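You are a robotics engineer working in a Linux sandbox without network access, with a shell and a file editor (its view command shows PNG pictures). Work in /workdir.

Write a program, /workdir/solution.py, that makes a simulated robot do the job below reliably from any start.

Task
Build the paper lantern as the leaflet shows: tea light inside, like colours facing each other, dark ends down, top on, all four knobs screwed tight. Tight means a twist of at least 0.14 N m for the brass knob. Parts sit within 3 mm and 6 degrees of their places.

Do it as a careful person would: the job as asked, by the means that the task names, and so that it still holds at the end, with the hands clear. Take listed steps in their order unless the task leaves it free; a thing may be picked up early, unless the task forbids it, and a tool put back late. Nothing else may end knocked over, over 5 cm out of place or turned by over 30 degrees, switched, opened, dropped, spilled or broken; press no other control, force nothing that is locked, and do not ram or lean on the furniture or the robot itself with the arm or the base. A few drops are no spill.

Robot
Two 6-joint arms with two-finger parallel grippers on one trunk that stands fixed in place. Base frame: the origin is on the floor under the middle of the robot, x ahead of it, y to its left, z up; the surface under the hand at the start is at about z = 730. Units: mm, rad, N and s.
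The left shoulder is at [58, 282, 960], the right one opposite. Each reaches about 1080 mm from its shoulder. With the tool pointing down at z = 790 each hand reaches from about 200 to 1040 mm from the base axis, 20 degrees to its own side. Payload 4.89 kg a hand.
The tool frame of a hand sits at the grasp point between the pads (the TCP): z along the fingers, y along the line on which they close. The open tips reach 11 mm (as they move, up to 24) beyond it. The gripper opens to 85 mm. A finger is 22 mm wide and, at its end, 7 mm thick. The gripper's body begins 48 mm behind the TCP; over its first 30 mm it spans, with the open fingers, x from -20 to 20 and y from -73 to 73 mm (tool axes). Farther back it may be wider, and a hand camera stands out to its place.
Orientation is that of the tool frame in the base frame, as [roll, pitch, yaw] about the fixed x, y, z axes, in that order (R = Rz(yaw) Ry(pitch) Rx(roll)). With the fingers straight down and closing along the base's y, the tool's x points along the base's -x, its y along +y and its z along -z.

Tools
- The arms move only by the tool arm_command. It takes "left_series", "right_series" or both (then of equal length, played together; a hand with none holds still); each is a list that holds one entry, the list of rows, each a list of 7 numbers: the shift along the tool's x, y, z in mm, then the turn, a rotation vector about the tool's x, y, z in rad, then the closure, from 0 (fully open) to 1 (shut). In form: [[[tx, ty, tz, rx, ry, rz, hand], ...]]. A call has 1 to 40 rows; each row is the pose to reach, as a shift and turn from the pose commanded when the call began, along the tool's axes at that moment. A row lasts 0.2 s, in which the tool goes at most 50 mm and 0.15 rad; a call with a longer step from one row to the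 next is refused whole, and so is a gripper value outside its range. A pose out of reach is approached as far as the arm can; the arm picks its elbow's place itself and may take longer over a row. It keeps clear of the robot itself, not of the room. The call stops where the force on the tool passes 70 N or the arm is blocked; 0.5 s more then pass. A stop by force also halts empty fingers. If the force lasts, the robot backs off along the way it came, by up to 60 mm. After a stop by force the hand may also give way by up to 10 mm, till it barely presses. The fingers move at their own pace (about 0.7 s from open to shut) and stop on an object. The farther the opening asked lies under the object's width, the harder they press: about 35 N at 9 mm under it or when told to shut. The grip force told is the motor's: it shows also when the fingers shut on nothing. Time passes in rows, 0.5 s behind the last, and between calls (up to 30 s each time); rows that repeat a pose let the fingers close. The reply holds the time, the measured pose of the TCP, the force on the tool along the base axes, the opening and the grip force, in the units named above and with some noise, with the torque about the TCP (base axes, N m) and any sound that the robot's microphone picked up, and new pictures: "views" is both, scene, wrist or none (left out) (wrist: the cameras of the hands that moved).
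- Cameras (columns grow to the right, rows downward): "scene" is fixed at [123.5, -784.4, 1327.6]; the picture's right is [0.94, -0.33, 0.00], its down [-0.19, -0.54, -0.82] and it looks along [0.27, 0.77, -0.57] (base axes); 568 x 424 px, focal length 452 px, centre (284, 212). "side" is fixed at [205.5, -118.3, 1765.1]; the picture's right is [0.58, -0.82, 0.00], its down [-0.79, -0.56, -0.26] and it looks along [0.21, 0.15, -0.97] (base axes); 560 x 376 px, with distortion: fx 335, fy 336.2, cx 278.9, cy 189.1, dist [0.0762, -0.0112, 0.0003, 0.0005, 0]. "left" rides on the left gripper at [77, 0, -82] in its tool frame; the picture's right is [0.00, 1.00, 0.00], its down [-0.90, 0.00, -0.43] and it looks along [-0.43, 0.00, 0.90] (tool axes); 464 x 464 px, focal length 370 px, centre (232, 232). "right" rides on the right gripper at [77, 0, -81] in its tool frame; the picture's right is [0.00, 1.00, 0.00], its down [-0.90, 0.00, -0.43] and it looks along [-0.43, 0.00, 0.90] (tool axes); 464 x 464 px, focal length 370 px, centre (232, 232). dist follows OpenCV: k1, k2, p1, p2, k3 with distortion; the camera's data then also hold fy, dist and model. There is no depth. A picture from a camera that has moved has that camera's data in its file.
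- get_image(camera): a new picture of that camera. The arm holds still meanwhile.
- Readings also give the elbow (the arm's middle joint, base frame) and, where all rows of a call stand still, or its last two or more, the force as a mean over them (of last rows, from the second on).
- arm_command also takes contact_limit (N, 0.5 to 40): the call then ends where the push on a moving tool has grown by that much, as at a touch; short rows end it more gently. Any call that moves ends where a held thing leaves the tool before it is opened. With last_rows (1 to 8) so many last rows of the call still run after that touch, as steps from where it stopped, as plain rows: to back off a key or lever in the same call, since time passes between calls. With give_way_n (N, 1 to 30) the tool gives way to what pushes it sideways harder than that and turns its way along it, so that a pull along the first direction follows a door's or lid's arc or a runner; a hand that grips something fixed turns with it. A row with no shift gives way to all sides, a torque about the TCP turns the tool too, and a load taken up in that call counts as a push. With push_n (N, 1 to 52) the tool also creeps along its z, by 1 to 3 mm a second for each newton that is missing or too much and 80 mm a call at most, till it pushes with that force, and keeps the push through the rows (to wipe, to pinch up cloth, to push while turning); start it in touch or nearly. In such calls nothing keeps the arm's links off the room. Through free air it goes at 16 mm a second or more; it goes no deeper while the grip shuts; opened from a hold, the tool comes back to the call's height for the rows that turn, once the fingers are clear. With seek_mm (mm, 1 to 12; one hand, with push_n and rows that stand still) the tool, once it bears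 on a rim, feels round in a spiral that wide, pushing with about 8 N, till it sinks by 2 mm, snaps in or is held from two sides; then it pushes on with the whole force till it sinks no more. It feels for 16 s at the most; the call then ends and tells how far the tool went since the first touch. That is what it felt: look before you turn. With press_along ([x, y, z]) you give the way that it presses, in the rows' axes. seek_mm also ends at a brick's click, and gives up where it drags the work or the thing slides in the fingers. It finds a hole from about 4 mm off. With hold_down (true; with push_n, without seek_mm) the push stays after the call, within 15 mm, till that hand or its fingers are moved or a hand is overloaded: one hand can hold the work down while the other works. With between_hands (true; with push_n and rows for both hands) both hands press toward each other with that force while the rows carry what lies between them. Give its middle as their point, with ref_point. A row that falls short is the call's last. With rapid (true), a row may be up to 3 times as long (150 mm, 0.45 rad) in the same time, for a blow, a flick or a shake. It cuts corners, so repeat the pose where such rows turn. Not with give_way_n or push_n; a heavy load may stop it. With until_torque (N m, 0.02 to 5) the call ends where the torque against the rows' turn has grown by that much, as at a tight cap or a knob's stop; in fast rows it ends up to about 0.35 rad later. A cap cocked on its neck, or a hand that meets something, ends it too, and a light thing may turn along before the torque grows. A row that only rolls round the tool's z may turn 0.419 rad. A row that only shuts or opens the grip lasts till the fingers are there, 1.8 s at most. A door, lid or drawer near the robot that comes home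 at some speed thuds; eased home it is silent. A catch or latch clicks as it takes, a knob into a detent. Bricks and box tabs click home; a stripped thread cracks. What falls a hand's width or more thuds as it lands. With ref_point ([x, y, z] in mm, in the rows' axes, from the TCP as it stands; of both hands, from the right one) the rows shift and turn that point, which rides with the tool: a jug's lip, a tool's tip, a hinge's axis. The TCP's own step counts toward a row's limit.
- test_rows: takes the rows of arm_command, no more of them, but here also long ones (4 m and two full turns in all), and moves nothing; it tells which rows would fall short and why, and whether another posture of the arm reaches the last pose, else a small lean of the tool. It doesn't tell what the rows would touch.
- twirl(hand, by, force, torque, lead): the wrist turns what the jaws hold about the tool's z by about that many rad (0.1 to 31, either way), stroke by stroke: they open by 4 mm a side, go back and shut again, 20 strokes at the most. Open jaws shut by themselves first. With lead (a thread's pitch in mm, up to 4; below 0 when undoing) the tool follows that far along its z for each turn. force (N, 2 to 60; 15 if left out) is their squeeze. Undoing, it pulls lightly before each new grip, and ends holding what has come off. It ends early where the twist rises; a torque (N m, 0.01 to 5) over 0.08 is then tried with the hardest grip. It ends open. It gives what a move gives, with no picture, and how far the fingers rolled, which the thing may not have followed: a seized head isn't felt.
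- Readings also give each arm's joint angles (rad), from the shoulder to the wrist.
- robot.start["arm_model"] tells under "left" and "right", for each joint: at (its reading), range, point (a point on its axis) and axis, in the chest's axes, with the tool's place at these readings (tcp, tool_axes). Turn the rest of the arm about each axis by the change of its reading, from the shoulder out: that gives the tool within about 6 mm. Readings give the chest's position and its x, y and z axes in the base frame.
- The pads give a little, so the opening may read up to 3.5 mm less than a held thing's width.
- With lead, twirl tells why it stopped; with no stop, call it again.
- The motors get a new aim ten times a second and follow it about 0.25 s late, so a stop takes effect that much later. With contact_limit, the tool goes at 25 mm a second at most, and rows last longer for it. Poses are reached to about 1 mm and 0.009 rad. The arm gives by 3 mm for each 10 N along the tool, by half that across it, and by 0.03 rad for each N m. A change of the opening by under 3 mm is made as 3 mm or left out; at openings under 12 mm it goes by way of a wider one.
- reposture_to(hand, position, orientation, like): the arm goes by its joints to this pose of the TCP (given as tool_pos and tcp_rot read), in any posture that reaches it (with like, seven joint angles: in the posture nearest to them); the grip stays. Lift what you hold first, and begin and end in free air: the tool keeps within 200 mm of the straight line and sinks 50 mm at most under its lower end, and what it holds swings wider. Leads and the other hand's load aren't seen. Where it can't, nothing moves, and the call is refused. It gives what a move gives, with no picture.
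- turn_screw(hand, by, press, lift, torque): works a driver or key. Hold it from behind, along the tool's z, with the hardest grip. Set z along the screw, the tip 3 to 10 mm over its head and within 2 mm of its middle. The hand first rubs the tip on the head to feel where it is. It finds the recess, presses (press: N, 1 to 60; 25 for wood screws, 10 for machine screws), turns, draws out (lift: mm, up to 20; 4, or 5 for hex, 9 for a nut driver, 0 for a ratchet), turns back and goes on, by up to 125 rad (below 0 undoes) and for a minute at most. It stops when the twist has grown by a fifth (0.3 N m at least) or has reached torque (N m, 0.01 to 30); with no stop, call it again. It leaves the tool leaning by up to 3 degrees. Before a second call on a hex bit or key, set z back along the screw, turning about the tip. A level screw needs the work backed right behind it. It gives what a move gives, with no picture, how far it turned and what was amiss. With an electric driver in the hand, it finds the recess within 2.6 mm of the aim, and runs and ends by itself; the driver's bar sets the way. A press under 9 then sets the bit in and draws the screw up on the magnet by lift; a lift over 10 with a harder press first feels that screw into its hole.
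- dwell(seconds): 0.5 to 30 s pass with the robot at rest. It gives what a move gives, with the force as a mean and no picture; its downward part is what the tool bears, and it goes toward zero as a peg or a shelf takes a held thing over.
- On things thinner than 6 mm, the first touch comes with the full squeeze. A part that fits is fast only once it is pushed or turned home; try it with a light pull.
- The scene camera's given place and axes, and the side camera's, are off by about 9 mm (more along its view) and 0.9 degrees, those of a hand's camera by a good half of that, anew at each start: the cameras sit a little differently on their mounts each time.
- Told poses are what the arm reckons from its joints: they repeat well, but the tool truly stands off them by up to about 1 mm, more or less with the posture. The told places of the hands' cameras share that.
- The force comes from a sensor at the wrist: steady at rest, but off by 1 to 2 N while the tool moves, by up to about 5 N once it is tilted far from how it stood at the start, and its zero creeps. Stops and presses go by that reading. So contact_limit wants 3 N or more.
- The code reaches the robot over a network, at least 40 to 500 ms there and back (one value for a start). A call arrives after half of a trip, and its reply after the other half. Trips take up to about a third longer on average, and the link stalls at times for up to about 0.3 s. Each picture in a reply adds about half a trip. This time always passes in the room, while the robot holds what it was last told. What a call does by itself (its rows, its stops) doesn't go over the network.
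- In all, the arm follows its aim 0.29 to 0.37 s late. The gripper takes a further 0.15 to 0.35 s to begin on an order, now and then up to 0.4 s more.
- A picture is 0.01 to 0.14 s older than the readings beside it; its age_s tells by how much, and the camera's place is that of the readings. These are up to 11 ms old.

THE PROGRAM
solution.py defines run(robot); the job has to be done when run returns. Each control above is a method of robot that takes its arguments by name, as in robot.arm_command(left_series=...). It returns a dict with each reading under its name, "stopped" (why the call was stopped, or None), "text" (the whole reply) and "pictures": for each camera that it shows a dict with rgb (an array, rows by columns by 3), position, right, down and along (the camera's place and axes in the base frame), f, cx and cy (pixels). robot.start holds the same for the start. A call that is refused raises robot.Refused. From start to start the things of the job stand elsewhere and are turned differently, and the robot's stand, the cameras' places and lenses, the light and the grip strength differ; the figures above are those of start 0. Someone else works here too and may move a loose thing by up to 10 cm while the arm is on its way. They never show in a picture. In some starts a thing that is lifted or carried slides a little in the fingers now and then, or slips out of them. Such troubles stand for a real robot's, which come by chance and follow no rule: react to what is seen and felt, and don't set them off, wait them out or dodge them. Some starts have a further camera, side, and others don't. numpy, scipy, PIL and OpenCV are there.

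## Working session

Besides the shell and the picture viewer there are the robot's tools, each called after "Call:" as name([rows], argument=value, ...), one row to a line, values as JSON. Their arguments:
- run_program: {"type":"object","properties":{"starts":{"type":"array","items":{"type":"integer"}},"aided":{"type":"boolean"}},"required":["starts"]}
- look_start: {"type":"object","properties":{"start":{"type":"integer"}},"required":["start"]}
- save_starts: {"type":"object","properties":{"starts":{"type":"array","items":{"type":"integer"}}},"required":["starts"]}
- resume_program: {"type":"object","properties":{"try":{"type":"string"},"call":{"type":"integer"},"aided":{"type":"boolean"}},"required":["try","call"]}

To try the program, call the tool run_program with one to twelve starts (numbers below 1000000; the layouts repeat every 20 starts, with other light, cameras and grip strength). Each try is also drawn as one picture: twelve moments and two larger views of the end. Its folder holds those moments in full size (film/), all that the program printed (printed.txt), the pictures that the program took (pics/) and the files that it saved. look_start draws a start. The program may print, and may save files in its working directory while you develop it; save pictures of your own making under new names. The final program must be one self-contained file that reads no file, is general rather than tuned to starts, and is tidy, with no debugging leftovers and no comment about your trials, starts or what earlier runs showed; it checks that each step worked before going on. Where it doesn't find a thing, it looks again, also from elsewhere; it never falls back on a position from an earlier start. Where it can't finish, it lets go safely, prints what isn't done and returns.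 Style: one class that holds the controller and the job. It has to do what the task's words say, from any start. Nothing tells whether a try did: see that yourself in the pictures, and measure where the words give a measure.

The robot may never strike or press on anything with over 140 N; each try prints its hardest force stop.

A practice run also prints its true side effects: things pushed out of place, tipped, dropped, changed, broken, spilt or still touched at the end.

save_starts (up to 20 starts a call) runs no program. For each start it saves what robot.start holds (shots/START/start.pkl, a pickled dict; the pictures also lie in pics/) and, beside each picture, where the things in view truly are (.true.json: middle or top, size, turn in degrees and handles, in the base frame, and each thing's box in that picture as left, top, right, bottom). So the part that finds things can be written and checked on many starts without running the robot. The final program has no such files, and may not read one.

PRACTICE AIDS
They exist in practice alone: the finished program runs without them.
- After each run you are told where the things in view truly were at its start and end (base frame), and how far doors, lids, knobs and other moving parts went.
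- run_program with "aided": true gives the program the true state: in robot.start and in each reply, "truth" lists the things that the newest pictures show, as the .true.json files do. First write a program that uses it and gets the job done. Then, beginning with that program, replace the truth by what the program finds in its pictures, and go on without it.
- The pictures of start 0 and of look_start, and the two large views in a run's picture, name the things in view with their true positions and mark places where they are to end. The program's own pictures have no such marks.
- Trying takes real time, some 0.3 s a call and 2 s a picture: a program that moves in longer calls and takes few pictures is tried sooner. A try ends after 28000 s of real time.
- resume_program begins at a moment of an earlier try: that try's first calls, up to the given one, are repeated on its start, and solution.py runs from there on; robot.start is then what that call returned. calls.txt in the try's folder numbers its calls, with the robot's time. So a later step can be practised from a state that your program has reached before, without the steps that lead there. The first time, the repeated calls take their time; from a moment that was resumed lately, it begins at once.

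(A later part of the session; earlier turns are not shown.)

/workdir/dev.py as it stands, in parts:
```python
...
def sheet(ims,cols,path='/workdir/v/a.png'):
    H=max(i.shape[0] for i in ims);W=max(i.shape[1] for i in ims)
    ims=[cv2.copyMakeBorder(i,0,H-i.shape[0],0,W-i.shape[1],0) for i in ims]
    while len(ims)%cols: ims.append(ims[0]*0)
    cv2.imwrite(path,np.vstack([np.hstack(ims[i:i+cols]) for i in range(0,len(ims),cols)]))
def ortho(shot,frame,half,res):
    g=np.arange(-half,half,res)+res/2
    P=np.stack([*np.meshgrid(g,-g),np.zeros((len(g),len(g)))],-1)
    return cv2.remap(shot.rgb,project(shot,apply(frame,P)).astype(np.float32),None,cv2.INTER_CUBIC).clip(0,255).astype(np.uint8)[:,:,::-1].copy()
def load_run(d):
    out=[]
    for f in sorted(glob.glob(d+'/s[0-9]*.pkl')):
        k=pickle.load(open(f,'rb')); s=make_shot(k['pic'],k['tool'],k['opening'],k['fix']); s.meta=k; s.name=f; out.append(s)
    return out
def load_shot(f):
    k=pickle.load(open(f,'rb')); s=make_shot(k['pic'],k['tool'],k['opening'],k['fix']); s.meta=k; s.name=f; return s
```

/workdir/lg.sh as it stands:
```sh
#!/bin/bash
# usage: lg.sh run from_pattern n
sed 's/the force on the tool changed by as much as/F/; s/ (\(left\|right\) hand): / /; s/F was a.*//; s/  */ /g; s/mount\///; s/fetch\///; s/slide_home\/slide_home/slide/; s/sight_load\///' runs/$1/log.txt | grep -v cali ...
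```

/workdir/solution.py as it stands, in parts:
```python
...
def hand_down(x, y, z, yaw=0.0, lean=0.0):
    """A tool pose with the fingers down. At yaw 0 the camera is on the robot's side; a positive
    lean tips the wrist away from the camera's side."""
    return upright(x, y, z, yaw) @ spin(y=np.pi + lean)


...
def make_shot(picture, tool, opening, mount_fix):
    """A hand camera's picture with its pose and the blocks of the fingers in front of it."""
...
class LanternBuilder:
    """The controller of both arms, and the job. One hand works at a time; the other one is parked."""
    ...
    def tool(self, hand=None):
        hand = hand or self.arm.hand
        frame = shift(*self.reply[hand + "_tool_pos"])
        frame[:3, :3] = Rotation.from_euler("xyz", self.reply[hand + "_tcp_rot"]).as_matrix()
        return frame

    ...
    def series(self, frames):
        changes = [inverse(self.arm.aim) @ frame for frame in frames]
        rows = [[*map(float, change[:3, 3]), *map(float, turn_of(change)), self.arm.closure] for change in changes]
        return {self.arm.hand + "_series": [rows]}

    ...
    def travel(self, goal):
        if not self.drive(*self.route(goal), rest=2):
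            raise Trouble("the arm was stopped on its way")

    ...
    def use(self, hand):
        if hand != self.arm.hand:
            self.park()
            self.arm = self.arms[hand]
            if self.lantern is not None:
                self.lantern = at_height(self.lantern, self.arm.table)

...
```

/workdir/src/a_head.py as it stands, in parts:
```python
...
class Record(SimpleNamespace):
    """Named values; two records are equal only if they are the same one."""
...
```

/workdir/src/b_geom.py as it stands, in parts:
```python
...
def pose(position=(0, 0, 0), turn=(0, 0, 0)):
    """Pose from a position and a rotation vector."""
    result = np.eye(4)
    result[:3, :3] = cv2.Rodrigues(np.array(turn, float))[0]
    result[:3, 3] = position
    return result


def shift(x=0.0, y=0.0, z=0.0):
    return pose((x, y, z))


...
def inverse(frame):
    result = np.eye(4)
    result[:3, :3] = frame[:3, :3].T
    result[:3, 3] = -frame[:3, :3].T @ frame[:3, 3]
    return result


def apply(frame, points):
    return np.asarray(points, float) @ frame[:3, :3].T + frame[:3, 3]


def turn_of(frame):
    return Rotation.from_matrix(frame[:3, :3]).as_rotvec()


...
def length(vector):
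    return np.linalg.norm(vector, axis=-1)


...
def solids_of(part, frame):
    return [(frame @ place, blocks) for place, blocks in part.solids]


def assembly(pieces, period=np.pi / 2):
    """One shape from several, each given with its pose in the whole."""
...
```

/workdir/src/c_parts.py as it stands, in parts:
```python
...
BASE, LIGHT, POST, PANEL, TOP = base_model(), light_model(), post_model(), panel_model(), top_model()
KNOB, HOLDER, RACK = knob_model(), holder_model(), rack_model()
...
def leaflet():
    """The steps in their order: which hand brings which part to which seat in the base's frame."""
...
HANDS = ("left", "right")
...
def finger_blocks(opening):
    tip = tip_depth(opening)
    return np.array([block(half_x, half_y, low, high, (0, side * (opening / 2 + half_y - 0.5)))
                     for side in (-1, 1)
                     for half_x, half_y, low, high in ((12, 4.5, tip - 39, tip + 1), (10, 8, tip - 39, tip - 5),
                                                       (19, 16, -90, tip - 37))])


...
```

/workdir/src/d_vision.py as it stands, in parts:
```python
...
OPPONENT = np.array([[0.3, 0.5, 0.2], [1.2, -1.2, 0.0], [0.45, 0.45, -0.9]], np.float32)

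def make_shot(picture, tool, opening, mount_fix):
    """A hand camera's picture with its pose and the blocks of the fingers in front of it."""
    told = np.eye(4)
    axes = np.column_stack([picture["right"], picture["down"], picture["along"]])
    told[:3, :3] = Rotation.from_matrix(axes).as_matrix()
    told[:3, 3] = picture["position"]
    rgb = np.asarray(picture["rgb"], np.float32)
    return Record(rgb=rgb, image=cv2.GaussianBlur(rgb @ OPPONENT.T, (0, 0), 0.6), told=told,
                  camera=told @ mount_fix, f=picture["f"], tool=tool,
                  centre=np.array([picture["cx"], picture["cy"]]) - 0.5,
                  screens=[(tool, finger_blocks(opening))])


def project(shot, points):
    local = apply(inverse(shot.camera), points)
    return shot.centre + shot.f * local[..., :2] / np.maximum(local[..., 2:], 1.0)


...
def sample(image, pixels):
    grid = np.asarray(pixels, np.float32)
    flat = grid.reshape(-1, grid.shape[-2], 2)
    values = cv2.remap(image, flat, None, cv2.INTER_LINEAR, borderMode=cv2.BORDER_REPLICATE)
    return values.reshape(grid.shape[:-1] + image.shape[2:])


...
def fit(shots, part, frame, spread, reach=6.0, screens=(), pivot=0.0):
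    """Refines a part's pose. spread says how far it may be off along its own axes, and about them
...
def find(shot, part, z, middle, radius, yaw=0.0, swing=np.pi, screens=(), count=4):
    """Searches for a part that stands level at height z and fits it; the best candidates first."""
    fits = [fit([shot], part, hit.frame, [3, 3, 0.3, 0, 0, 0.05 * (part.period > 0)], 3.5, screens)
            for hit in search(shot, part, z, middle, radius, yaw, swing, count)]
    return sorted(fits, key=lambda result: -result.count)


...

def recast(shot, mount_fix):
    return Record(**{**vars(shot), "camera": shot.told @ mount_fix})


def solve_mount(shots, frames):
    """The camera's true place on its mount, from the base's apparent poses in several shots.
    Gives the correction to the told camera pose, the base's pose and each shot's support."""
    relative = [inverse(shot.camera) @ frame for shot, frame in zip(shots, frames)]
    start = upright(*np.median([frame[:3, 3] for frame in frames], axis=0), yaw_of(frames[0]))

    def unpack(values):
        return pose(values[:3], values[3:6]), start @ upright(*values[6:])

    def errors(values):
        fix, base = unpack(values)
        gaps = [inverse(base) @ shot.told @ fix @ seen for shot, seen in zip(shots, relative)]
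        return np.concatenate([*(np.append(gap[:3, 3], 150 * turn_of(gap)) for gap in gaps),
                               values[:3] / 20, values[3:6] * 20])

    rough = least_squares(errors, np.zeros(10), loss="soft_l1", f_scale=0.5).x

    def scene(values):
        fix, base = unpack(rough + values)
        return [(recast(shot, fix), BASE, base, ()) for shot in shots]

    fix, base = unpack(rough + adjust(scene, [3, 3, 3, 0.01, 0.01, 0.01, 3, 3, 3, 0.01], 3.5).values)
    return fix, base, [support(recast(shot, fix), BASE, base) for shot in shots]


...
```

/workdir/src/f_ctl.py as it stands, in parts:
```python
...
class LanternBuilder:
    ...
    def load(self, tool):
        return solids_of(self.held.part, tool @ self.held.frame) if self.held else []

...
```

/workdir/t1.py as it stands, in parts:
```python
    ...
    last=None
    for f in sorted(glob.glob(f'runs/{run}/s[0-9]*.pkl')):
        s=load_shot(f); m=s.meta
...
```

View /workdir/v/a.png

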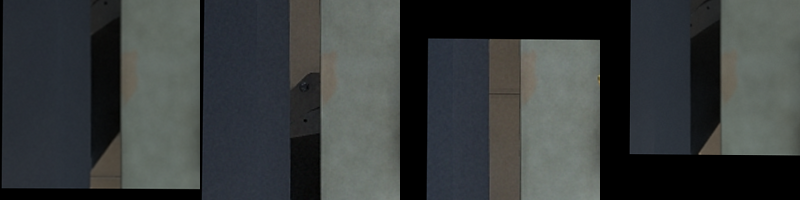

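```bash
cd /workdir && ./lg.sh 017_start22 "STEP knob" 30 | cut -c1-150; echo; grep -n "twirl" runs/017_start22/calls.txt | head -3 | cut -c1-300; grep -A4 "DROP post" runs/017_start22/log.txt | cut -c1-100;  ./lg.sh 017_start31 "t=102[0-9]" 6
```

```text
STEP knob None t 514.9
 shot 59 locate/look t=518.1 [ 407. -156. 948.4] -0.01 0.45
 shot 60 close_in t=522.3 [ 373.7 -155.2 809.9] -0.53 0.00
 examine [-0.01 0.38 0.22] axis [0. 0. 1.] sup 0.87 [1.0, 0.86]
 pick [ 374.54 -155.13 736.89] axis [0. 0. 1.] tool [ 374.54 -155.13 764.89] -0.52 -0.00
 picked w 20.7
 shot 61 line_up t=533.3 [512.9 25.1 936. ] -0.26 0.00
 load [-0.23 -0.8 -7.41] [-0.38 0.14 0. ] sup 0.68 TRUE knob [ 0.86 -1.14 -7.77] tilt 1
 lantern True [ 0.29 -1.18] 20.0 sup 0.61
 stop enter_rods/lower t=541.3 [488.5 31.9 904.9] goal [488.62 31.93 900.94] F [-0.1, 0.1, 0.7] w 20.7 28 F was 
TROUBLE the knob doesn't come tight
STEP knob None t 707.5
 shot 62 locate/look t=711.1 [ 608.3 -239.9 948.4] 0.00 0.45
 shot 63 close_in t=715.2 [ 575.1 -240. 801.8] 0.00 0.00
 examine [0.2 0.03 0.34] axis [0. 0. 1.] sup 0.91 [1.0, 0.89]
 pick [ 575.44 -239.83 729.01] axis [0. 0. 1.] tool [ 575.44 -239.83 757.01] -0.00 -0.00
 picked w 20.7
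 shot 64 line_up t=726.5 [512.7 25.8 935.4] -0.24 0.00
 load [-0.18 -0.63 0.16] [-0.18 -0.01 -0. ] sup 0.74 TRUE knob [ 0.98 -0.62 0. ] tilt 0
 lantern True [0.07 0.61] -16.3 sup 0.74
 stop enter_rods/lower t=731.1 [489.4 31.9 914.5] goal [489.37 31.71 893.43] F [0.4, -0.1, 1.2] w 20.7 11 F was 
 shot 65 line_up t=734.4 [513.6 25. 936. ] -0.26 0.00
 load [-0.22 -0.21 0.31] [-0.01 0.57 0. ] sup 0.74 TRUE knob [ 0.35 -0.39 -0.75] tilt 0
 lantern True [-0.13 0.15] 0.8 sup 0.70
 stop enter_rods/lower t=739.0 [489.6 32.2 914.5] goal [489.55 32.02 893.22] F [-0.1, 0.3, 1.2] w 20.7 11 F was 
 stop enter_rods/lower t=744.1 [490.6 31.3 914.5] goal [490.67 31.54 893.2 ] F [0.1, 0.3, 1.3] w 20.7 11 F was 
 stop enter_rods/lower t=749.2 [490.6 33.2 914.2] goal [490.38 32.86 893.2 ] F [-0.3, 0.0, 1.3] w 20.7 10 F was 
 stop enter_rods/lower t=754.5 [489.1 33.1 914.4] goal [489.21 33.09 893.25] F [-0.5, 0.9, 1.2] w 20.7 11 F was 
 stop enter_rods/lower t=759.8 [488.1 32.4 914.4] goal [488.28 32.22 893.22] F [0.5, 0.0, 1.4] w 20.7 11 F was 
 stop enter_rods/lower t=764.9 [489.3 31.3 914.4] goal [488.84 31.08 893.17] F [-0.1, 0.6, 1.6] w 20.7 10 F was 

276:276 606.0 s twirl
277:277 669.7 s twirl
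278:278 692.7 s twirl
DROP post fetch/pick/pick tool [ 501.5 -205.6  882.9] rel [ 122.84 -175.82  154.23] base [427.09  -4
STEP post None t 173.9
  shot 27 look t=177.9 [497.2 -65.7 990.2] -0.00 0.45
    seated [ 0.27  0.34 -0.17] sup 0.45 n 66
  shot 28  t=177.9 [497.2 -65.7 990.2] -0.00 0.45
 shot 68 locate/look t=1022.8 [ 299.4 -236.1 948.2] 0.00 0.44
 shot 69 close_in t=1028.7 [ 267. -237. 799.8] 0.00 0.10
 examine [-0.22 0.19 -0.62] axis [0. 0. 1.] sup 0.65 [0.82, 0.74]
 pick [ 264.47 -236.07 727.7 ] axis [0. 0. 1.] tool [ 266.05 -236.07 754.47] -0.00 0.10
 stop pick/pick/grip t=1035.5 [ 266. -236.8 755. ] goal [ 266.05 -236.07 754.47] F [-0.5, -0.7, 0.5] w 20.5 3 the force on the tool passed its limit at 70 N (t 
 picked w 20.5
```

```bash
cd /workdir && cat > t4.py <<'E'
from dev import *
# strip position of the held panel in the tool frame, by a matched filter
for run in sorted(glob.glob('runs/01[67]_start*')):
    out=[]
    last=None
    for f in sorted(glob.glob(f'{run}/s[0-9]*.pkl')):
        m=pickle.load(open(f,'rb'))
        if not m['held'] or m['held'][0]!='panel' or not m['tag'].endswith('line_up'): last=None; continue
        if last: continue
        last=1
        s=load_shot(f); H=m['held'][1]
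        res=[]
        for pts in ([(x,0,-4) for x in np.arange(16,38,1.)],[(44,0,z) for z in np.arange(30,90,2.)]):
            pts=np.array(pts); ys=np.arange(-5,5.01,0.05)
            P=pts[None]+ys[:,None,None]*np.array([0,1,0])
            v=sample(s.rgb,project(s,apply(s.tool,P))); v=np.median(v,axis=1)
            g=np.gradient(v[:,0]*2-v[:,2]*0.5)
            k=46; sc=g[:-k]-g[k:]
            res.append(ys[np.argmax(sc)]+1.15)
        out.append(f'{res[0]:.2f},{res[1]:.2f}|{H[1,3]:.2f}')
    print(run[5:],'  '.join(out))
E
python3 t4.py
```

```text
016_start21 -0.85,-0.70|0.40  0.45,0.25|-0.32  -0.70,-0.60|0.10  0.05,-0.05|-0.31
016_start22 -0.40,0.20|-0.17  -2.00,-1.70|0.40  0.10,0.55|0.10
016_start23 -0.95,-0.55|-0.17
016_start25 -0.60,-3.85|0.45  0.05,0.20|-0.73  -0.60,3.60|0.56  0.20,0.20|0.35
016_start27 
016_start28 
017_start22 -1.00,-0.10|0.02  -3.45,-0.50|-0.14  -0.45,-0.10|-0.18  2.25,2.35|-0.05
017_start23 -0.55,-0.40|0.37  0.85,-3.80|-0.13  -0.60,-0.45|0.45  0.90,0.75|-0.20
017_start27 -1.05,0.70|0.03  -1.20,1.10|0.47  0.90,-2.25|-0.52
017_start28 -0.25,-0.20|0.34  -0.65,-0.25|0.30  -0.45,-0.20|0.06  -0.45,-0.40|0.36
017_start29 0.45,0.75|0.07  -0.75,-3.50|-1.02  1.85,0.35|-0.34  -0.35,1.60|-0.82
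017_start30 1.45,1.20|-0.03  -0.25,-0.25|-0.18  0.95,1.05|-0.06  -0.30,-0.60|-0.71
017_start31 -0.05,0.10|0.32  1.15,1.35|-0.01  -0.25,0.05|0.64  0.80,0.80|0.17
017_start32 0.25,0.25|0.11  -2.80,-0.65|-0.44
017_start33 0.70,0.50|0.58  -0.60,-0.40|-0.54  0.45,0.80|0.02  -0.80,3.45|-0.17
017_start34 -0.50,-2.95|-0.10  -1.05,-1.15|0.68  -0.70,0.45|-0.76  -1.25,-1.25|0.79
017_start35 0.35,0.75|0.39  -1.50,-1.20|0.69  0.85,1.15|0.48  -1.50,-1.05|0.16
017_start36 -0.10,-0.05|0.15  -0.55,-0.40|-0.60  -0.35,-0.20|-0.42  -0.50,2.65|0.18
```

```bash
cd /workdir && cat > t5.py <<'E'
from dev import *
for s in load_run('runs/017_start35')[17:52:2]:
    D=inverse(s.tool)@s.told
    print(s.name[-7:-4], s.meta['hand'][0], s.meta['tag'][-16:], D[:3,3].round(2), (1000*turn_of(D@inverse(pose(turn=turn_of(D))))).round(1) if 0 else (turn_of(D)*1000).round(1), s.meta['pic'].get('age_s'))
print(s.meta['pic'].keys())
E
python3 t5.py
```

```text
017 r etch/locate/look [ 76.3   -0.11 -80.57] [-350.8 -351.1 1543.9] 0.019
019 r mount/line_up [ 76.44   0.   -80.39] [-349.9 -351.7 1542.5] 0.016
021 r etch/locate/look [ 76.39   0.3  -80.71] [-350.2 -352.1 1542.6] 0.022
023 r mount/line_up [ 76.66   0.23 -80.45] [-349.5 -351.4 1543.7] 0.03
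025 r etch/locate/look [ 76.32   0.24 -80.74] [-350.7 -350.7 1543.6] 0.032
027 r mount/line_up [ 76.5    0.2  -80.45] [-350.9 -351.5 1543.6] 0.045
029 r  [ 76.17   0.42 -80.52] [-349.4 -351.2 1543.8] 0.016
031 r fetch/close_in [ 76.5   -0.37 -80.2 ] [-345.7 -350.7 1543.4] 0.016
033 r  [ 76.49   0.18 -80.01] [-350.3 -350.9 1544.7] 0.02
035 r fetch/close_in [ 76.5    0.13 -80.3 ] [-349.8 -351.5 1543.5] 0.031
037 r  [ 76.53   0.19 -80.21] [-348.5 -350.8 1544.1] 0.039
039 l etch/locate/look [ 76.49  -0.99 -81.18] [-350.  -351.2 1543.4] 0.032
041 l mount/line_up [ 75.94   0.31 -81.33] [-350.8 -348.1 1543.9] 0.015
043 l etch/locate/look [ 76.5   -1.02 -81.36] [-349.9 -351.  1543. ] 0.02
045 l mount/line_up [ 76.39  -0.82 -81.35] [-348.7 -350.5 1543.4] 0.042
047 l  [ 76.2   -1.02 -81.34] [-350.5 -350.2 1542.8] 0.03
049 l fetch/close_in [ 75.57   0.4  -81.68] [-350.6 -347.7 1544.4] 0.036
051 l  [ 76.2    0.47 -81.34] [-350.9 -348.4 1544.4] 0.019
dict_keys(['position', 'right', 'down', 'along', 'f', 'cx', 'cy', 'age_s', 'rgb'])
```

```bash
cd /workdir && cat src/[a-f]_*.py > solution.py && cat >> solution.py <<'E'
np.set_printoptions(precision=2, suppress=True, linewidth=200)
def run(robot):
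    b=LanternBuilder(robot); b.use('left')
    for k,(x,y,z,yaw) in enumerate([(420,300,990,0),(420,300,950,-1.5),(460,60,1000,-1.6),(420,110,1000,0.0),(420,300,950,-1.5),(460,60,1000,-1.6)]):
        b.travel(hand_down(x,y,z,yaw)); T0=b.tool(); aim=b.arm.aim
        out=[]
        for j in range(3):
            if j==2: robot.dwell(seconds=2)
            b.reply=robot.get_image(camera='left'); s=make_shot(b.reply['pictures']['left'],b.tool(),85,np.eye(4))
            D=inverse(s.tool)@s.told
            out.append(f"{(inverse(T0)@s.tool)[:3,3]} {D[:3,3]} {1000*turn_of(D)[:2]}")
        print(k,(inverse(aim)@T0)[:3,3],*out,sep=' | ')
E
```

```text
(no output)
```

Call:
run_program(starts=[35])

```text
start 35: the program crashed; ended at 6 s after 3 calls; force stops 0; side effects: none; picture: runs/018_start35/film.png
truly, at the start (base frame, mm): lantern base middle [414.0, 61.0, 802.0], turned -96.0 degrees; battery tea light middle [437.0, -180.0, 756.0], turned -90.0 degrees; grooved post middle [502.0, -105.0, 793.0], turned -90.0 degrees; grooved post middle [502.0, -155.0, 793.0], turned -90.0 degrees; grooved post middle [502.0, -205.0, 793.0], turned -90.0 degrees; grooved post middle [502.0, -255.0, 793.0], turned -90.0 degrees; orange paper panel middle [375.0, 308.0, 790.0], turned -85.0 degrees; pink paper panel middle [420.0, 312.0, 790.0], turned -85.0 degrees; orange paper panel middle [464.0, 316.0, 790.0], turned -85.0 degrees; pink paper panel middle [509.0, 320.0, 790.0], turned -85.0 degrees; lantern top middle [590.0, 124.0, 753.0], turned -80.0 degrees; brass knob middle [375.0, -105.0, 749.0], turned -90.0 degrees; brass knob middle [281.0, -166.0, 741.0], turned 122.0 degrees; brass knob middle [379.0, -279.0, 749.0], turned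 -146.0 degrees; brass knob middle [278.0, -313.0, 741.0], turned 125.0 degrees; panel holder middle [442.0, 314.0, 748.0], turned -85.0 degrees
truly, at the end (base frame, mm): lantern base middle [414.0, 61.0, 802.0], turned -96.0 degrees; battery tea light middle [437.0, -180.0, 756.0], turned -90.0 degrees; grooved post middle [502.0, -105.0, 793.0], turned -90.0 degrees; grooved post middle [502.0, -155.0, 793.0], turned -90.0 degrees; grooved post middle [502.0, -205.0, 793.0], turned -90.0 degrees; grooved post middle [502.0, -255.0, 793.0], turned -90.0 degrees; orange paper panel middle [375.0, 308.0, 790.0], turned -85.0 degrees; pink paper panel middle [420.0, 312.0, 790.0], turned -85.0 degrees; orange paper panel middle [464.0, 316.0, 790.0], turned -85.0 degrees; pink paper panel middle [509.0, 320.0, 790.0], turned -85.0 degrees; lantern top middle [590.0, 124.0, 753.0], turned -80.0 degrees; brass knob middle [375.0, -105.0, 749.0], turned -90.0 degrees; brass knob middle [281.0, -166.0, 741.0], turned 122.0 degrees; brass knob middle [379.0, -279.0, 749.0], turned -146.0 degrees; brass knob middle [278.0, -313.0, 741.0], turned 125.0 degrees; panel holder middle [442.0, 314.0, 748.0], turned -85.0 degrees
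Traceback (most recent call last):
  File "solution.py", line 1265, in run
    b.reply=robot.get_image(camera='left'); s=make_shot(b.reply['pictures']['left'],b.tool(),85,np.eye(4))
                                                                                    ~~~~~~^^
  File "solution.py", line 686, in tool
    frame = shift(*self.reply[hand + "_tool_pos"])
                   ~~~~~~~~~~^^^^^^^^^^^^^^^^^^^^
KeyError: 'left_tool_pos'
```

```bash
cd /workdir && cat src/[a-f]_*.py > solution.py && cat >> solution.py <<'E'
np.set_printoptions(precision=2, suppress=True, linewidth=200)
def run(robot):
    b=LanternBuilder(robot); b.use('left')
    for k,(x,y,z,yaw) in enumerate([(420,300,990,0),(420,300,950,-1.5),(460,60,1000,-1.6),(420,110,1000,0.0),(420,300,950,-1.5),(460,60,1000,-1.6)]):
        b.travel(hand_down(x,y,z,yaw)); T0=b.tool(); aim=b.arm.aim
        out=[]
        for j in range(4):
            if j==0: pic=robot.get_image(camera='left')['pictures']['left']
            elif j==1: b.reply=robot.dwell(seconds=0.5); pic=robot.get_image(camera='left')['pictures']['left']
            else: b.reply=robot.arm_command(**b.series([b.arm.aim]),views='wrist'); pic=b.reply['pictures']['left']
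            s=make_shot(pic,b.tool(),85,np.eye(4))
            D=inverse(s.tool)@s.told
            out.append(f"{(inverse(T0)@s.tool)[:3,3]} {D[:3,3]} {1000*turn_of(D)[:2]}")
        print(k,(inverse(aim)@T0)[:3,3],*out,sep='\n   ')
E
```

```text
(no output)
```

Call:
run_program(starts=[35], aided=true)

```text
start 35: the program ran to its end; ended at 47 s after 37 calls; force stops 0; side effects: none; picture: runs/019_start35/film.png
truly, at the start (base frame, mm): lantern base middle [414.0, 61.0, 802.0], turned -96.0 degrees; battery tea light middle [437.0, -180.0, 756.0], turned -90.0 degrees; grooved post middle [502.0, -105.0, 793.0], turned -90.0 degrees; grooved post middle [502.0, -155.0, 793.0], turned -90.0 degrees; grooved post middle [502.0, -205.0, 793.0], turned -90.0 degrees; grooved post middle [502.0, -255.0, 793.0], turned -90.0 degrees; orange paper panel middle [375.0, 308.0, 790.0], turned -85.0 degrees; pink paper panel middle [420.0, 312.0, 790.0], turned -85.0 degrees; orange paper panel middle [464.0, 316.0, 790.0], turned -85.0 degrees; pink paper panel middle [509.0, 320.0, 790.0], turned -85.0 degrees; lantern top middle [590.0, 124.0, 753.0], turned -80.0 degrees; brass knob middle [375.0, -105.0, 749.0], turned -90.0 degrees; brass knob middle [281.0, -166.0, 741.0], turned 122.0 degrees; brass knob middle [379.0, -279.0, 749.0], turned -146.0 degrees; brass knob middle [278.0, -313.0, 741.0], turned 125.0 degrees; panel holder middle [442.0, 314.0, 748.0], turned -85.0 degrees
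truly, at the end (base frame, mm): lantern base middle [414.0, 61.0, 802.0], turned -96.0 degrees; battery tea light middle [437.0, -180.0, 756.0], turned -90.0 degrees; grooved post middle [502.0, -105.0, 793.0], turned -90.0 degrees; grooved post middle [502.0, -155.0, 793.0], turned -90.0 degrees; grooved post middle [502.0, -205.0, 793.0], turned -90.0 degrees; grooved post middle [502.0, -255.0, 793.0], turned -90.0 degrees; orange paper panel middle [375.0, 308.0, 790.0], turned -85.0 degrees; pink paper panel middle [420.0, 312.0, 790.0], turned -85.0 degrees; orange paper panel middle [464.0, 316.0, 790.0], turned -85.0 degrees; pink paper panel middle [509.0, 320.0, 790.0], turned -85.0 degrees; lantern top middle [590.0, 124.0, 753.0], turned -80.0 degrees; brass knob middle [375.0, -105.0, 749.0], turned -90.0 degrees; brass knob middle [281.0, -166.0, 741.0], turned 122.0 degrees; brass knob middle [379.0, -279.0, 749.0], turned -146.0 degrees; brass knob middle [278.0, -313.0, 741.0], turned 125.0 degrees; post holder middle [440.0, -180.0, 749.0], turned -90.0 degrees
0
   [-0.07 -0.45  0.3 ]
   [0. 0. 0.] [ 76.7   -0.91 -81.2 ] [-348.66 -351.91]
   [-0.1 -0.  -0. ] [ 76.7   -0.91 -81.2 ] [-348.66 -351.89]
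   [-0.1 -0.  -0. ] [ 76.7   -0.91 -81.2 ] [-348.66 -351.89]
   [-0.1 -0.  -0. ] [ 76.7   -0.91 -81.2 ] [-348.66 -351.89]
1
   [ 0.21  0.17 -0.15]
   [0. 0. 0.] [ 75.6    0.29 -81.35] [-349.85 -347.48]
   [-0.   0.  -0.1] [ 75.6    0.29 -81.35] [-349.85 -347.47]
   [-0.   0.  -0.1] [ 75.6    0.29 -81.35] [-349.82 -347.43]
   [-0.   0.  -0.1] [ 75.6    0.29 -81.35] [-349.82 -347.43]
2
   [-0.08 -0.07  0.15]
   [0. 0. 0.] [ 75.92   0.41 -81.4 ] [-349.3  -346.79]
   [ 0.1 -0.  -0. ] [ 75.98   0.42 -81.25] [-350.71 -348.23]
   [ 0.1 -0.  -0. ] [ 76.08   0.41 -81.25] [-350.71 -348.23]
   [ 0.1 -0.  -0. ] [ 75.98   0.42 -81.25] [-350.8  -348.24]
3
   [0.   0.52 0.  ]
   [0. 0. 0.] [ 76.49  -1.22 -81.31] [-349.28 -351.95]
   [0. 0. 0.] [ 76.49  -1.22 -81.31] [-349.26 -351.98]
   [0. 0. 0.] [ 76.49  -1.22 -81.31] [-349.26 -351.98]
   [0. 0. 0.] [ 76.49  -1.22 -81.21] [-349.26 -351.98]
4
   [ 0.24 -0.21  0.38]
   [0. 0. 0.] [ 75.62   0.18 -81.13] [-351.88 -348.56]
   [0. 0. 0.] [ 75.62   0.18 -81.13] [-351.98 -348.59]
   [0. 0. 0.] [ 75.62   0.18 -81.13] [-351.95 -348.55]
   [0. 0. 0.] [ 75.62   0.18 -81.13] [-351.99 -348.51]
5
   [-0.31 -0.37 -0.  ]
   [0. 0. 0.] [ 75.93   0.36 -81.4 ] [-351.47 -347.86]
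   [ 0.1  0.1 -0.1] [ 75.93   0.26 -81.3 ] [-351.47 -347.78]
   [0.1 0.1 0. ] [ 75.93   0.26 -81.4 ] [-351.47 -347.78]
   [ 0.1  0.1 -0.1] [ 75.93   0.26 -81.3 ] [-351.47 -347.78]
```

```bash
cd /workdir && cat > t6.py <<'E'
from dev import *
for run in ('017_start35','017_start30','017_start31','017_start33'):
    S=[load_shot(f) for f in sorted(glob.glob(f'runs/{run}/s0[01][0-9].pkl'))]
    for hand in HANDS:
        C=[s for s in S if s.meta['hand']==hand and s.meta['tag']=='calibrate/look']
        later=[s for s in S if s.meta['hand']==hand and not np.allclose(s.meta['fix'],np.eye(4))][0]
        base=later.meta['lantern']; fix=later.meta['fix']
        truth=[t for t in C[0].meta['truth'] if t['name']=='lantern base'][0]['centre']
        D0=inverse(C[0].tool)@C[0].told
        print(run,hand,'D',*[(inverse(s.tool)@s.told)[:3,3].round(1) for s in (C[0],C[1],C[5])])
        for mode in ('told','rigid'):
            shots=[Record(**{**vars(s),'told':s.told if mode=='told' else s.tool@D0}) for s in C]
            for s in shots: s.camera=s.told
            frames=[s.told@inverse(s.told@fix)@fit([recast(s,fix)],BASE,base,[2,2,2,.005,.005,.01],3.5).frame for s in shots]
            f2,b2,sup=solve_mount(shots,frames)
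            res=np.array([fit([recast(s,f2)],BASE,b2,[2,2,2,0,0,.01],3.5).values[:3] for s in shots])
            print('   ',mode,'rms',np.sqrt((res**2).mean(0)).round(2),'sup',np.round(np.mean(sup),3),'base-truth',(b2[:3,3]-(*truth[:2],730)).round(1),'fix',f2[:3,3].round(1))
E
python3 t6.py
```

```text
017_start35 left D [ 76.4  -0.9 -81.1] [ 78.   -0.4 -81.1] [ 76.1   0.5 -81.4]
    told rms [0.09 0.13 0.21] sup 0.954 base-truth [ 1.  -1.5 -0.2] fix [-2.2  4.8 -2.3]
    rigid rms [0.12 0.21 0.38] sup 0.957 base-truth [-0.  -0.5 -0.5] fix [-1.   3.6 -2.4]
017_start35 right D [ 76.1   0.1 -80.5] [ 76.8  -0.1 -80.6] [ 77.1   0.4 -80.2]
    told rms [0.14 0.19 0.25] sup 0.923 base-truth [ 0.8 -0.3 -1.3] fix [-1.4  1.2  8.7]
    rigid rms [0.13 0.16 0.37] sup 0.94 base-truth [-0.2 -0.3 -0.6] fix [-1.4  0.1  7.8]
017_start30 left D [ 75.9  -0.8 -81.6] [ 77.4  -0.7 -81.3] [ 76.2   1.  -81.5]
    told rms [0.22 0.18 0.56] sup 0.928 base-truth [ 0.5 -0.6 -0.6] fix [-1.1 -8.1 -2.1]
    rigid rms [0.12 0.12 0.31] sup 0.937 base-truth [ 0.5 -0.3 -0.6] fix [-0.8 -8.  -2.1]
017_start30 right D [ 76.3   0.5 -80.5] [ 76.8  -0.2 -80.5] [ 77.3   0.2 -80.2]
    told rms [0.13 0.16 0.41] sup 0.959 base-truth [ 0.4  0.1 -2.3] fix [4.9 4.  3. ]
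    rigid rms [0.17 0.18 0.28] sup 0.963 base-truth [ 0.5 -0.4 -1.3] fix [4.6 3.8 2.3]
017_start31 left D [ 77.7   0.8 -80.9] [ 76.3   1.1 -81.3] [ 77.6  -0.9 -81.3]
    told rms [0.08 0.13 0.25] sup 0.959 base-truth [-0.3  1.3 -0.3] fix [ -0.5  -4.2 -12.8]
    rigid rms [0.16 0.17 0.32] sup 0.966 base-truth [ 0.2  0.4 -0.3] fix [ -2.3  -3.5 -12.8]
017_start31 right D [ 76.5   0.  -80.6] [ 77.    0.3 -80.3] [ 76.4  -0.2 -80.3]
    told rms [0.09 0.14 0.24] sup 0.905 base-truth [ 0.5 -0.1 -1.7] fix [-2.  -3.  -1.3]
    rigid rms [0.15 0.18 0.43] sup 0.912 base-truth [ 0.2 -0.3 -0.6] fix [-2.1 -3.3 -2.2]
017_start33 left D [ 76.4  -0.5 -81.6] [ 77.8  -0.4 -81.4] [ 76.1  -0.2 -81.4]
    told rms [0.14 0.23 0.28] sup 0.943 base-truth [ 1.  -1.2 -0.7] fix [-1.   0.2 -4.6]
    rigid rms [0.12 0.17 0.29] sup 0.947 base-truth [ 0.6 -0.4 -0.9] fix [-0.4 -0.3 -4.6]
017_start33 right D [ 76.   -0.  -81.1] [ 76.8  -0.3 -81. ] [ 77.1   0.1 -80.8]
    told rms [0.13 0.15 0.37] sup 0.951 base-truth [ 1.2 -1.1 -0.8] fix [-1.4  0.9 -1.2]
    rigid rms [0.08 0.1  0.37] sup 0.949 base-truth [ 1.  -1.3  0.1] fix [-1.1  0.4 -2.3]
```

```bash
cd /workdir && cat > t7.py <<'E'
from dev import *
steps=leaflet(); res={}
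for run in sorted(glob.glob('runs/017_start3[0-6]')+glob.glob('runs/017_start2[39]')):
    for f in sorted(glob.glob(f'{run}/s[0-9]*.pkl')):
        m=pickle.load(open(f,'rb'))
        if m['tag'] not in ('','look') or m['nbuilt']>14: continue
        s=load_shot(f); n=m['nbuilt']; built=[(BASE,shift())]+[(st.part,st.seat) for st in steps[:n-1]]
        solids=solids_of(assembly(built),m['lantern'])
        for st,kind in ((steps[n-1],'this'),)+(((steps[n],'next'),) if n<14 and steps[n].part is steps[n-1].part else ()):
            seat=m['lantern']@st.seat; part=st.part
            head=Record(**{**vars(part),'edges':part.marks})
            r=fit([s],head,seat,[0.6,0.6,1.5,0,0,0.04*(part.period>0)],3.5,solids)
            c=apply(seat,(0,0,{'tea light':18,'top':23}.get(part.name,part.height/2)))
            there=any(length(np.array(t['centre'])-c)<7 and part.name in t['name'] for t in m['truth'])
            res.setdefault((part.name,there),[]).append((round(r.support,2),round(r.count),round(r.values[2],1)))
for k,v in res.items():
    v=np.array(v); print(k,len(v),'sup',np.percentile(v[:,0],[0,10,50,90,100]),'n',np.percentile(v[:,1],[0,50,100]),'z',np.percentile(v[:,2],[0,50,100]))
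E
python3 t7.py
```

```text
('tea light', True) 8 sup [1. 1. 1. 1. 1.] n [48. 48. 48.] z [-0.1   0.15  0.3 ]
('post', True) 37 sup [0.9   0.936 0.95  0.98  1.   ] n [56. 61. 66.] z [-0.1  0.6  1.2]
('post', False) 28 sup [0.    0.    0.    0.223 0.4  ] n [0. 0. 9.] z [-0.6  0.   0.7]
('panel', True) 34 sup [0.32  0.973 1.    1.    1.   ] n [21. 67. 68.] z [-0.4 -0.2  0.4]
('panel', False) 32 sup [0.04  0.05  0.11  0.432 0.67 ] n [ 1.  4. 17.] z [-1.1  -0.05  0.3 ]
('top', True) 8 sup [0.55  0.655 0.85  0.923 0.93 ] n [222.  346.5 386. ] z [-0.3   0.65  1.2 ]
('knob', True) 27 sup [0.35  0.716 0.76  0.798 0.82 ] n [23. 47. 53.] z [-1.  -0.1  0.9]
('knob', False) 21 sup [0.   0.   0.   0.05 0.07] n [0. 0. 2.] z [-0.7  0.   0.3]
('tea light', False) 4 sup [0.79  0.793 0.825 0.857 0.86 ] n [38. 40. 41.] z [0.4 0.4 0.4]
```

```bash
cd /workdir && python3 - <<'E'
p='src/d_vision.py'; s=open(p).read()
def rep(a,b):
    global s
    assert s.count(a)==1,(s.count(a),a)
    s=s.replace(a,b)
i=s.index("def make_shot"); j=s.index("def project")
s=s[:i]+'''def camera_pose(picture):
    frame = shift(*picture["position"])
    axes = np.column_stack([picture["right"], picture["down"], picture["along"]])
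    frame[:3, :3] = Rotation.from_matrix(axes).as_matrix()
    return frame


def make_shot(picture, tool, opening, mount):
    """A hand camera's picture with its pose and the blocks of the fingers in front of it."""
    rgb = np.asarray(picture["rgb"], np.float32)
    return Record(rgb=rgb, image=cv2.GaussianBlur(rgb @ OPPONENT.T, (0, 0), 0.6), tool=tool, camera=tool @ mount,
                  f=picture["f"], centre=np.array([picture["cx"], picture["cy"]]) - 0.5,
                  screens=[(tool, finger_blocks(opening))])


'''+s[j:]
rep('''def recast(shot, mount_fix):
    return Record(**{**vars(shot), "camera": shot.told @ mount_fix})''','''def recast(shot, mount_fix):
    return Record(**{**vars(shot), "camera": shot.camera @ mount_fix})''')
rep("shot.told @ fix @ seen","shot.camera @ fix @ seen")
rep("Gives the correction to the told camera pose,","Gives the correction to the camera's pose,")
open(p,'w').write(s)
p='dev.py'; s=open(p).read()
i=s.index("def load_run")
s=s[:i]+'''def load_shot(f):
    k=pickle.load(open(f,'rb'))
    mount=k['mount'] if 'mount' in k else inverse(k['tool'])@camera_pose(k['pic'])@k['fix']
    s=make_shot(k['pic'],k['tool'],k['opening'],mount); s.meta=k; s.name=f; return s
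def load_run(d): return [load_shot(f) for f in sorted(glob.glob(d+'/s[0-9]*.pkl'))]
'''
open(p,'w').write(s)
E
cat > t8.py <<'E'
from dev import *
S=[s for s in load_run('runs/017_start33') if s.meta['hand']=='left' and s.meta['tag'].endswith('locate/look')]
s=S[3]; print(s.name, s.meta['nbuilt'])
r=find(s,RACK,s.meta['table'],np.array([594,296,730.]),30,-1.64)[0]; print(r.support,r.frame[:3,3])
a=ortho(s,r.frame@shift(z=36),100,0.4)
sheet([a,np.clip(s.rgb,0,255).astype(np.uint8)[:,:,::-1]],2)
E
python3 t8.py
```

```text
runs/017_start33/s049.pkl 9
0.9618157 [595.628 295.437 729.501]
```

View /workdir/v/a.png

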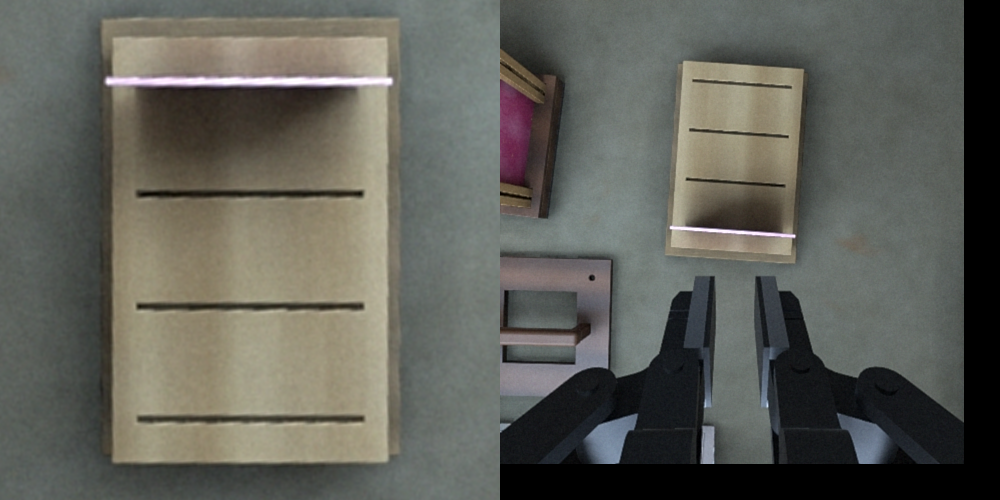

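```bash
cd /workdir && cat > t9.py <<'E'
from dev import *
ims=[]
for run in ('017_start23','017_start28','016_start25'):
    n=0
    for f in sorted(glob.glob(f'runs/{run}/s[0-9]*.pkl')):
        m=pickle.load(open(f,'rb'))
        if m['held'] or not (m['tag'].endswith('locate/look') or m['tag'].endswith('close_in')): continue
        s=load_shot(f)
        for t in m['truth']:
            if t['name']=='brass knob' and t['tilt']>20:
                c=np.array(t['centre']); p=project(s,c[None])[0]; d=length(c-s.camera[:3,3])
                if 30<p[0]<430 and 30<p[1]<430 and length(p-232)<130 and n<8:
                    k=d/s.f*5.0
                    M=np.array([[k,0,80-k*p[0]],[0,k,80-k*p[1]]])
                    im=cv2.warpAffine(s.rgb,M,(160,160),flags=cv2.INTER_CUBIC).clip(0,255).astype(np.uint8)[:,:,::-1].copy()
                    cv2.putText(im,f"{run[-2:]}/{f[-7:-4]} t{t['tilt']} y{t['yaw']:.0f}",(2,12),0,0.4,(255,255,255)); ims.append(im); n+=1
sheet(ims,6)
E
python3 t9.py
```

```text
(no output)
```

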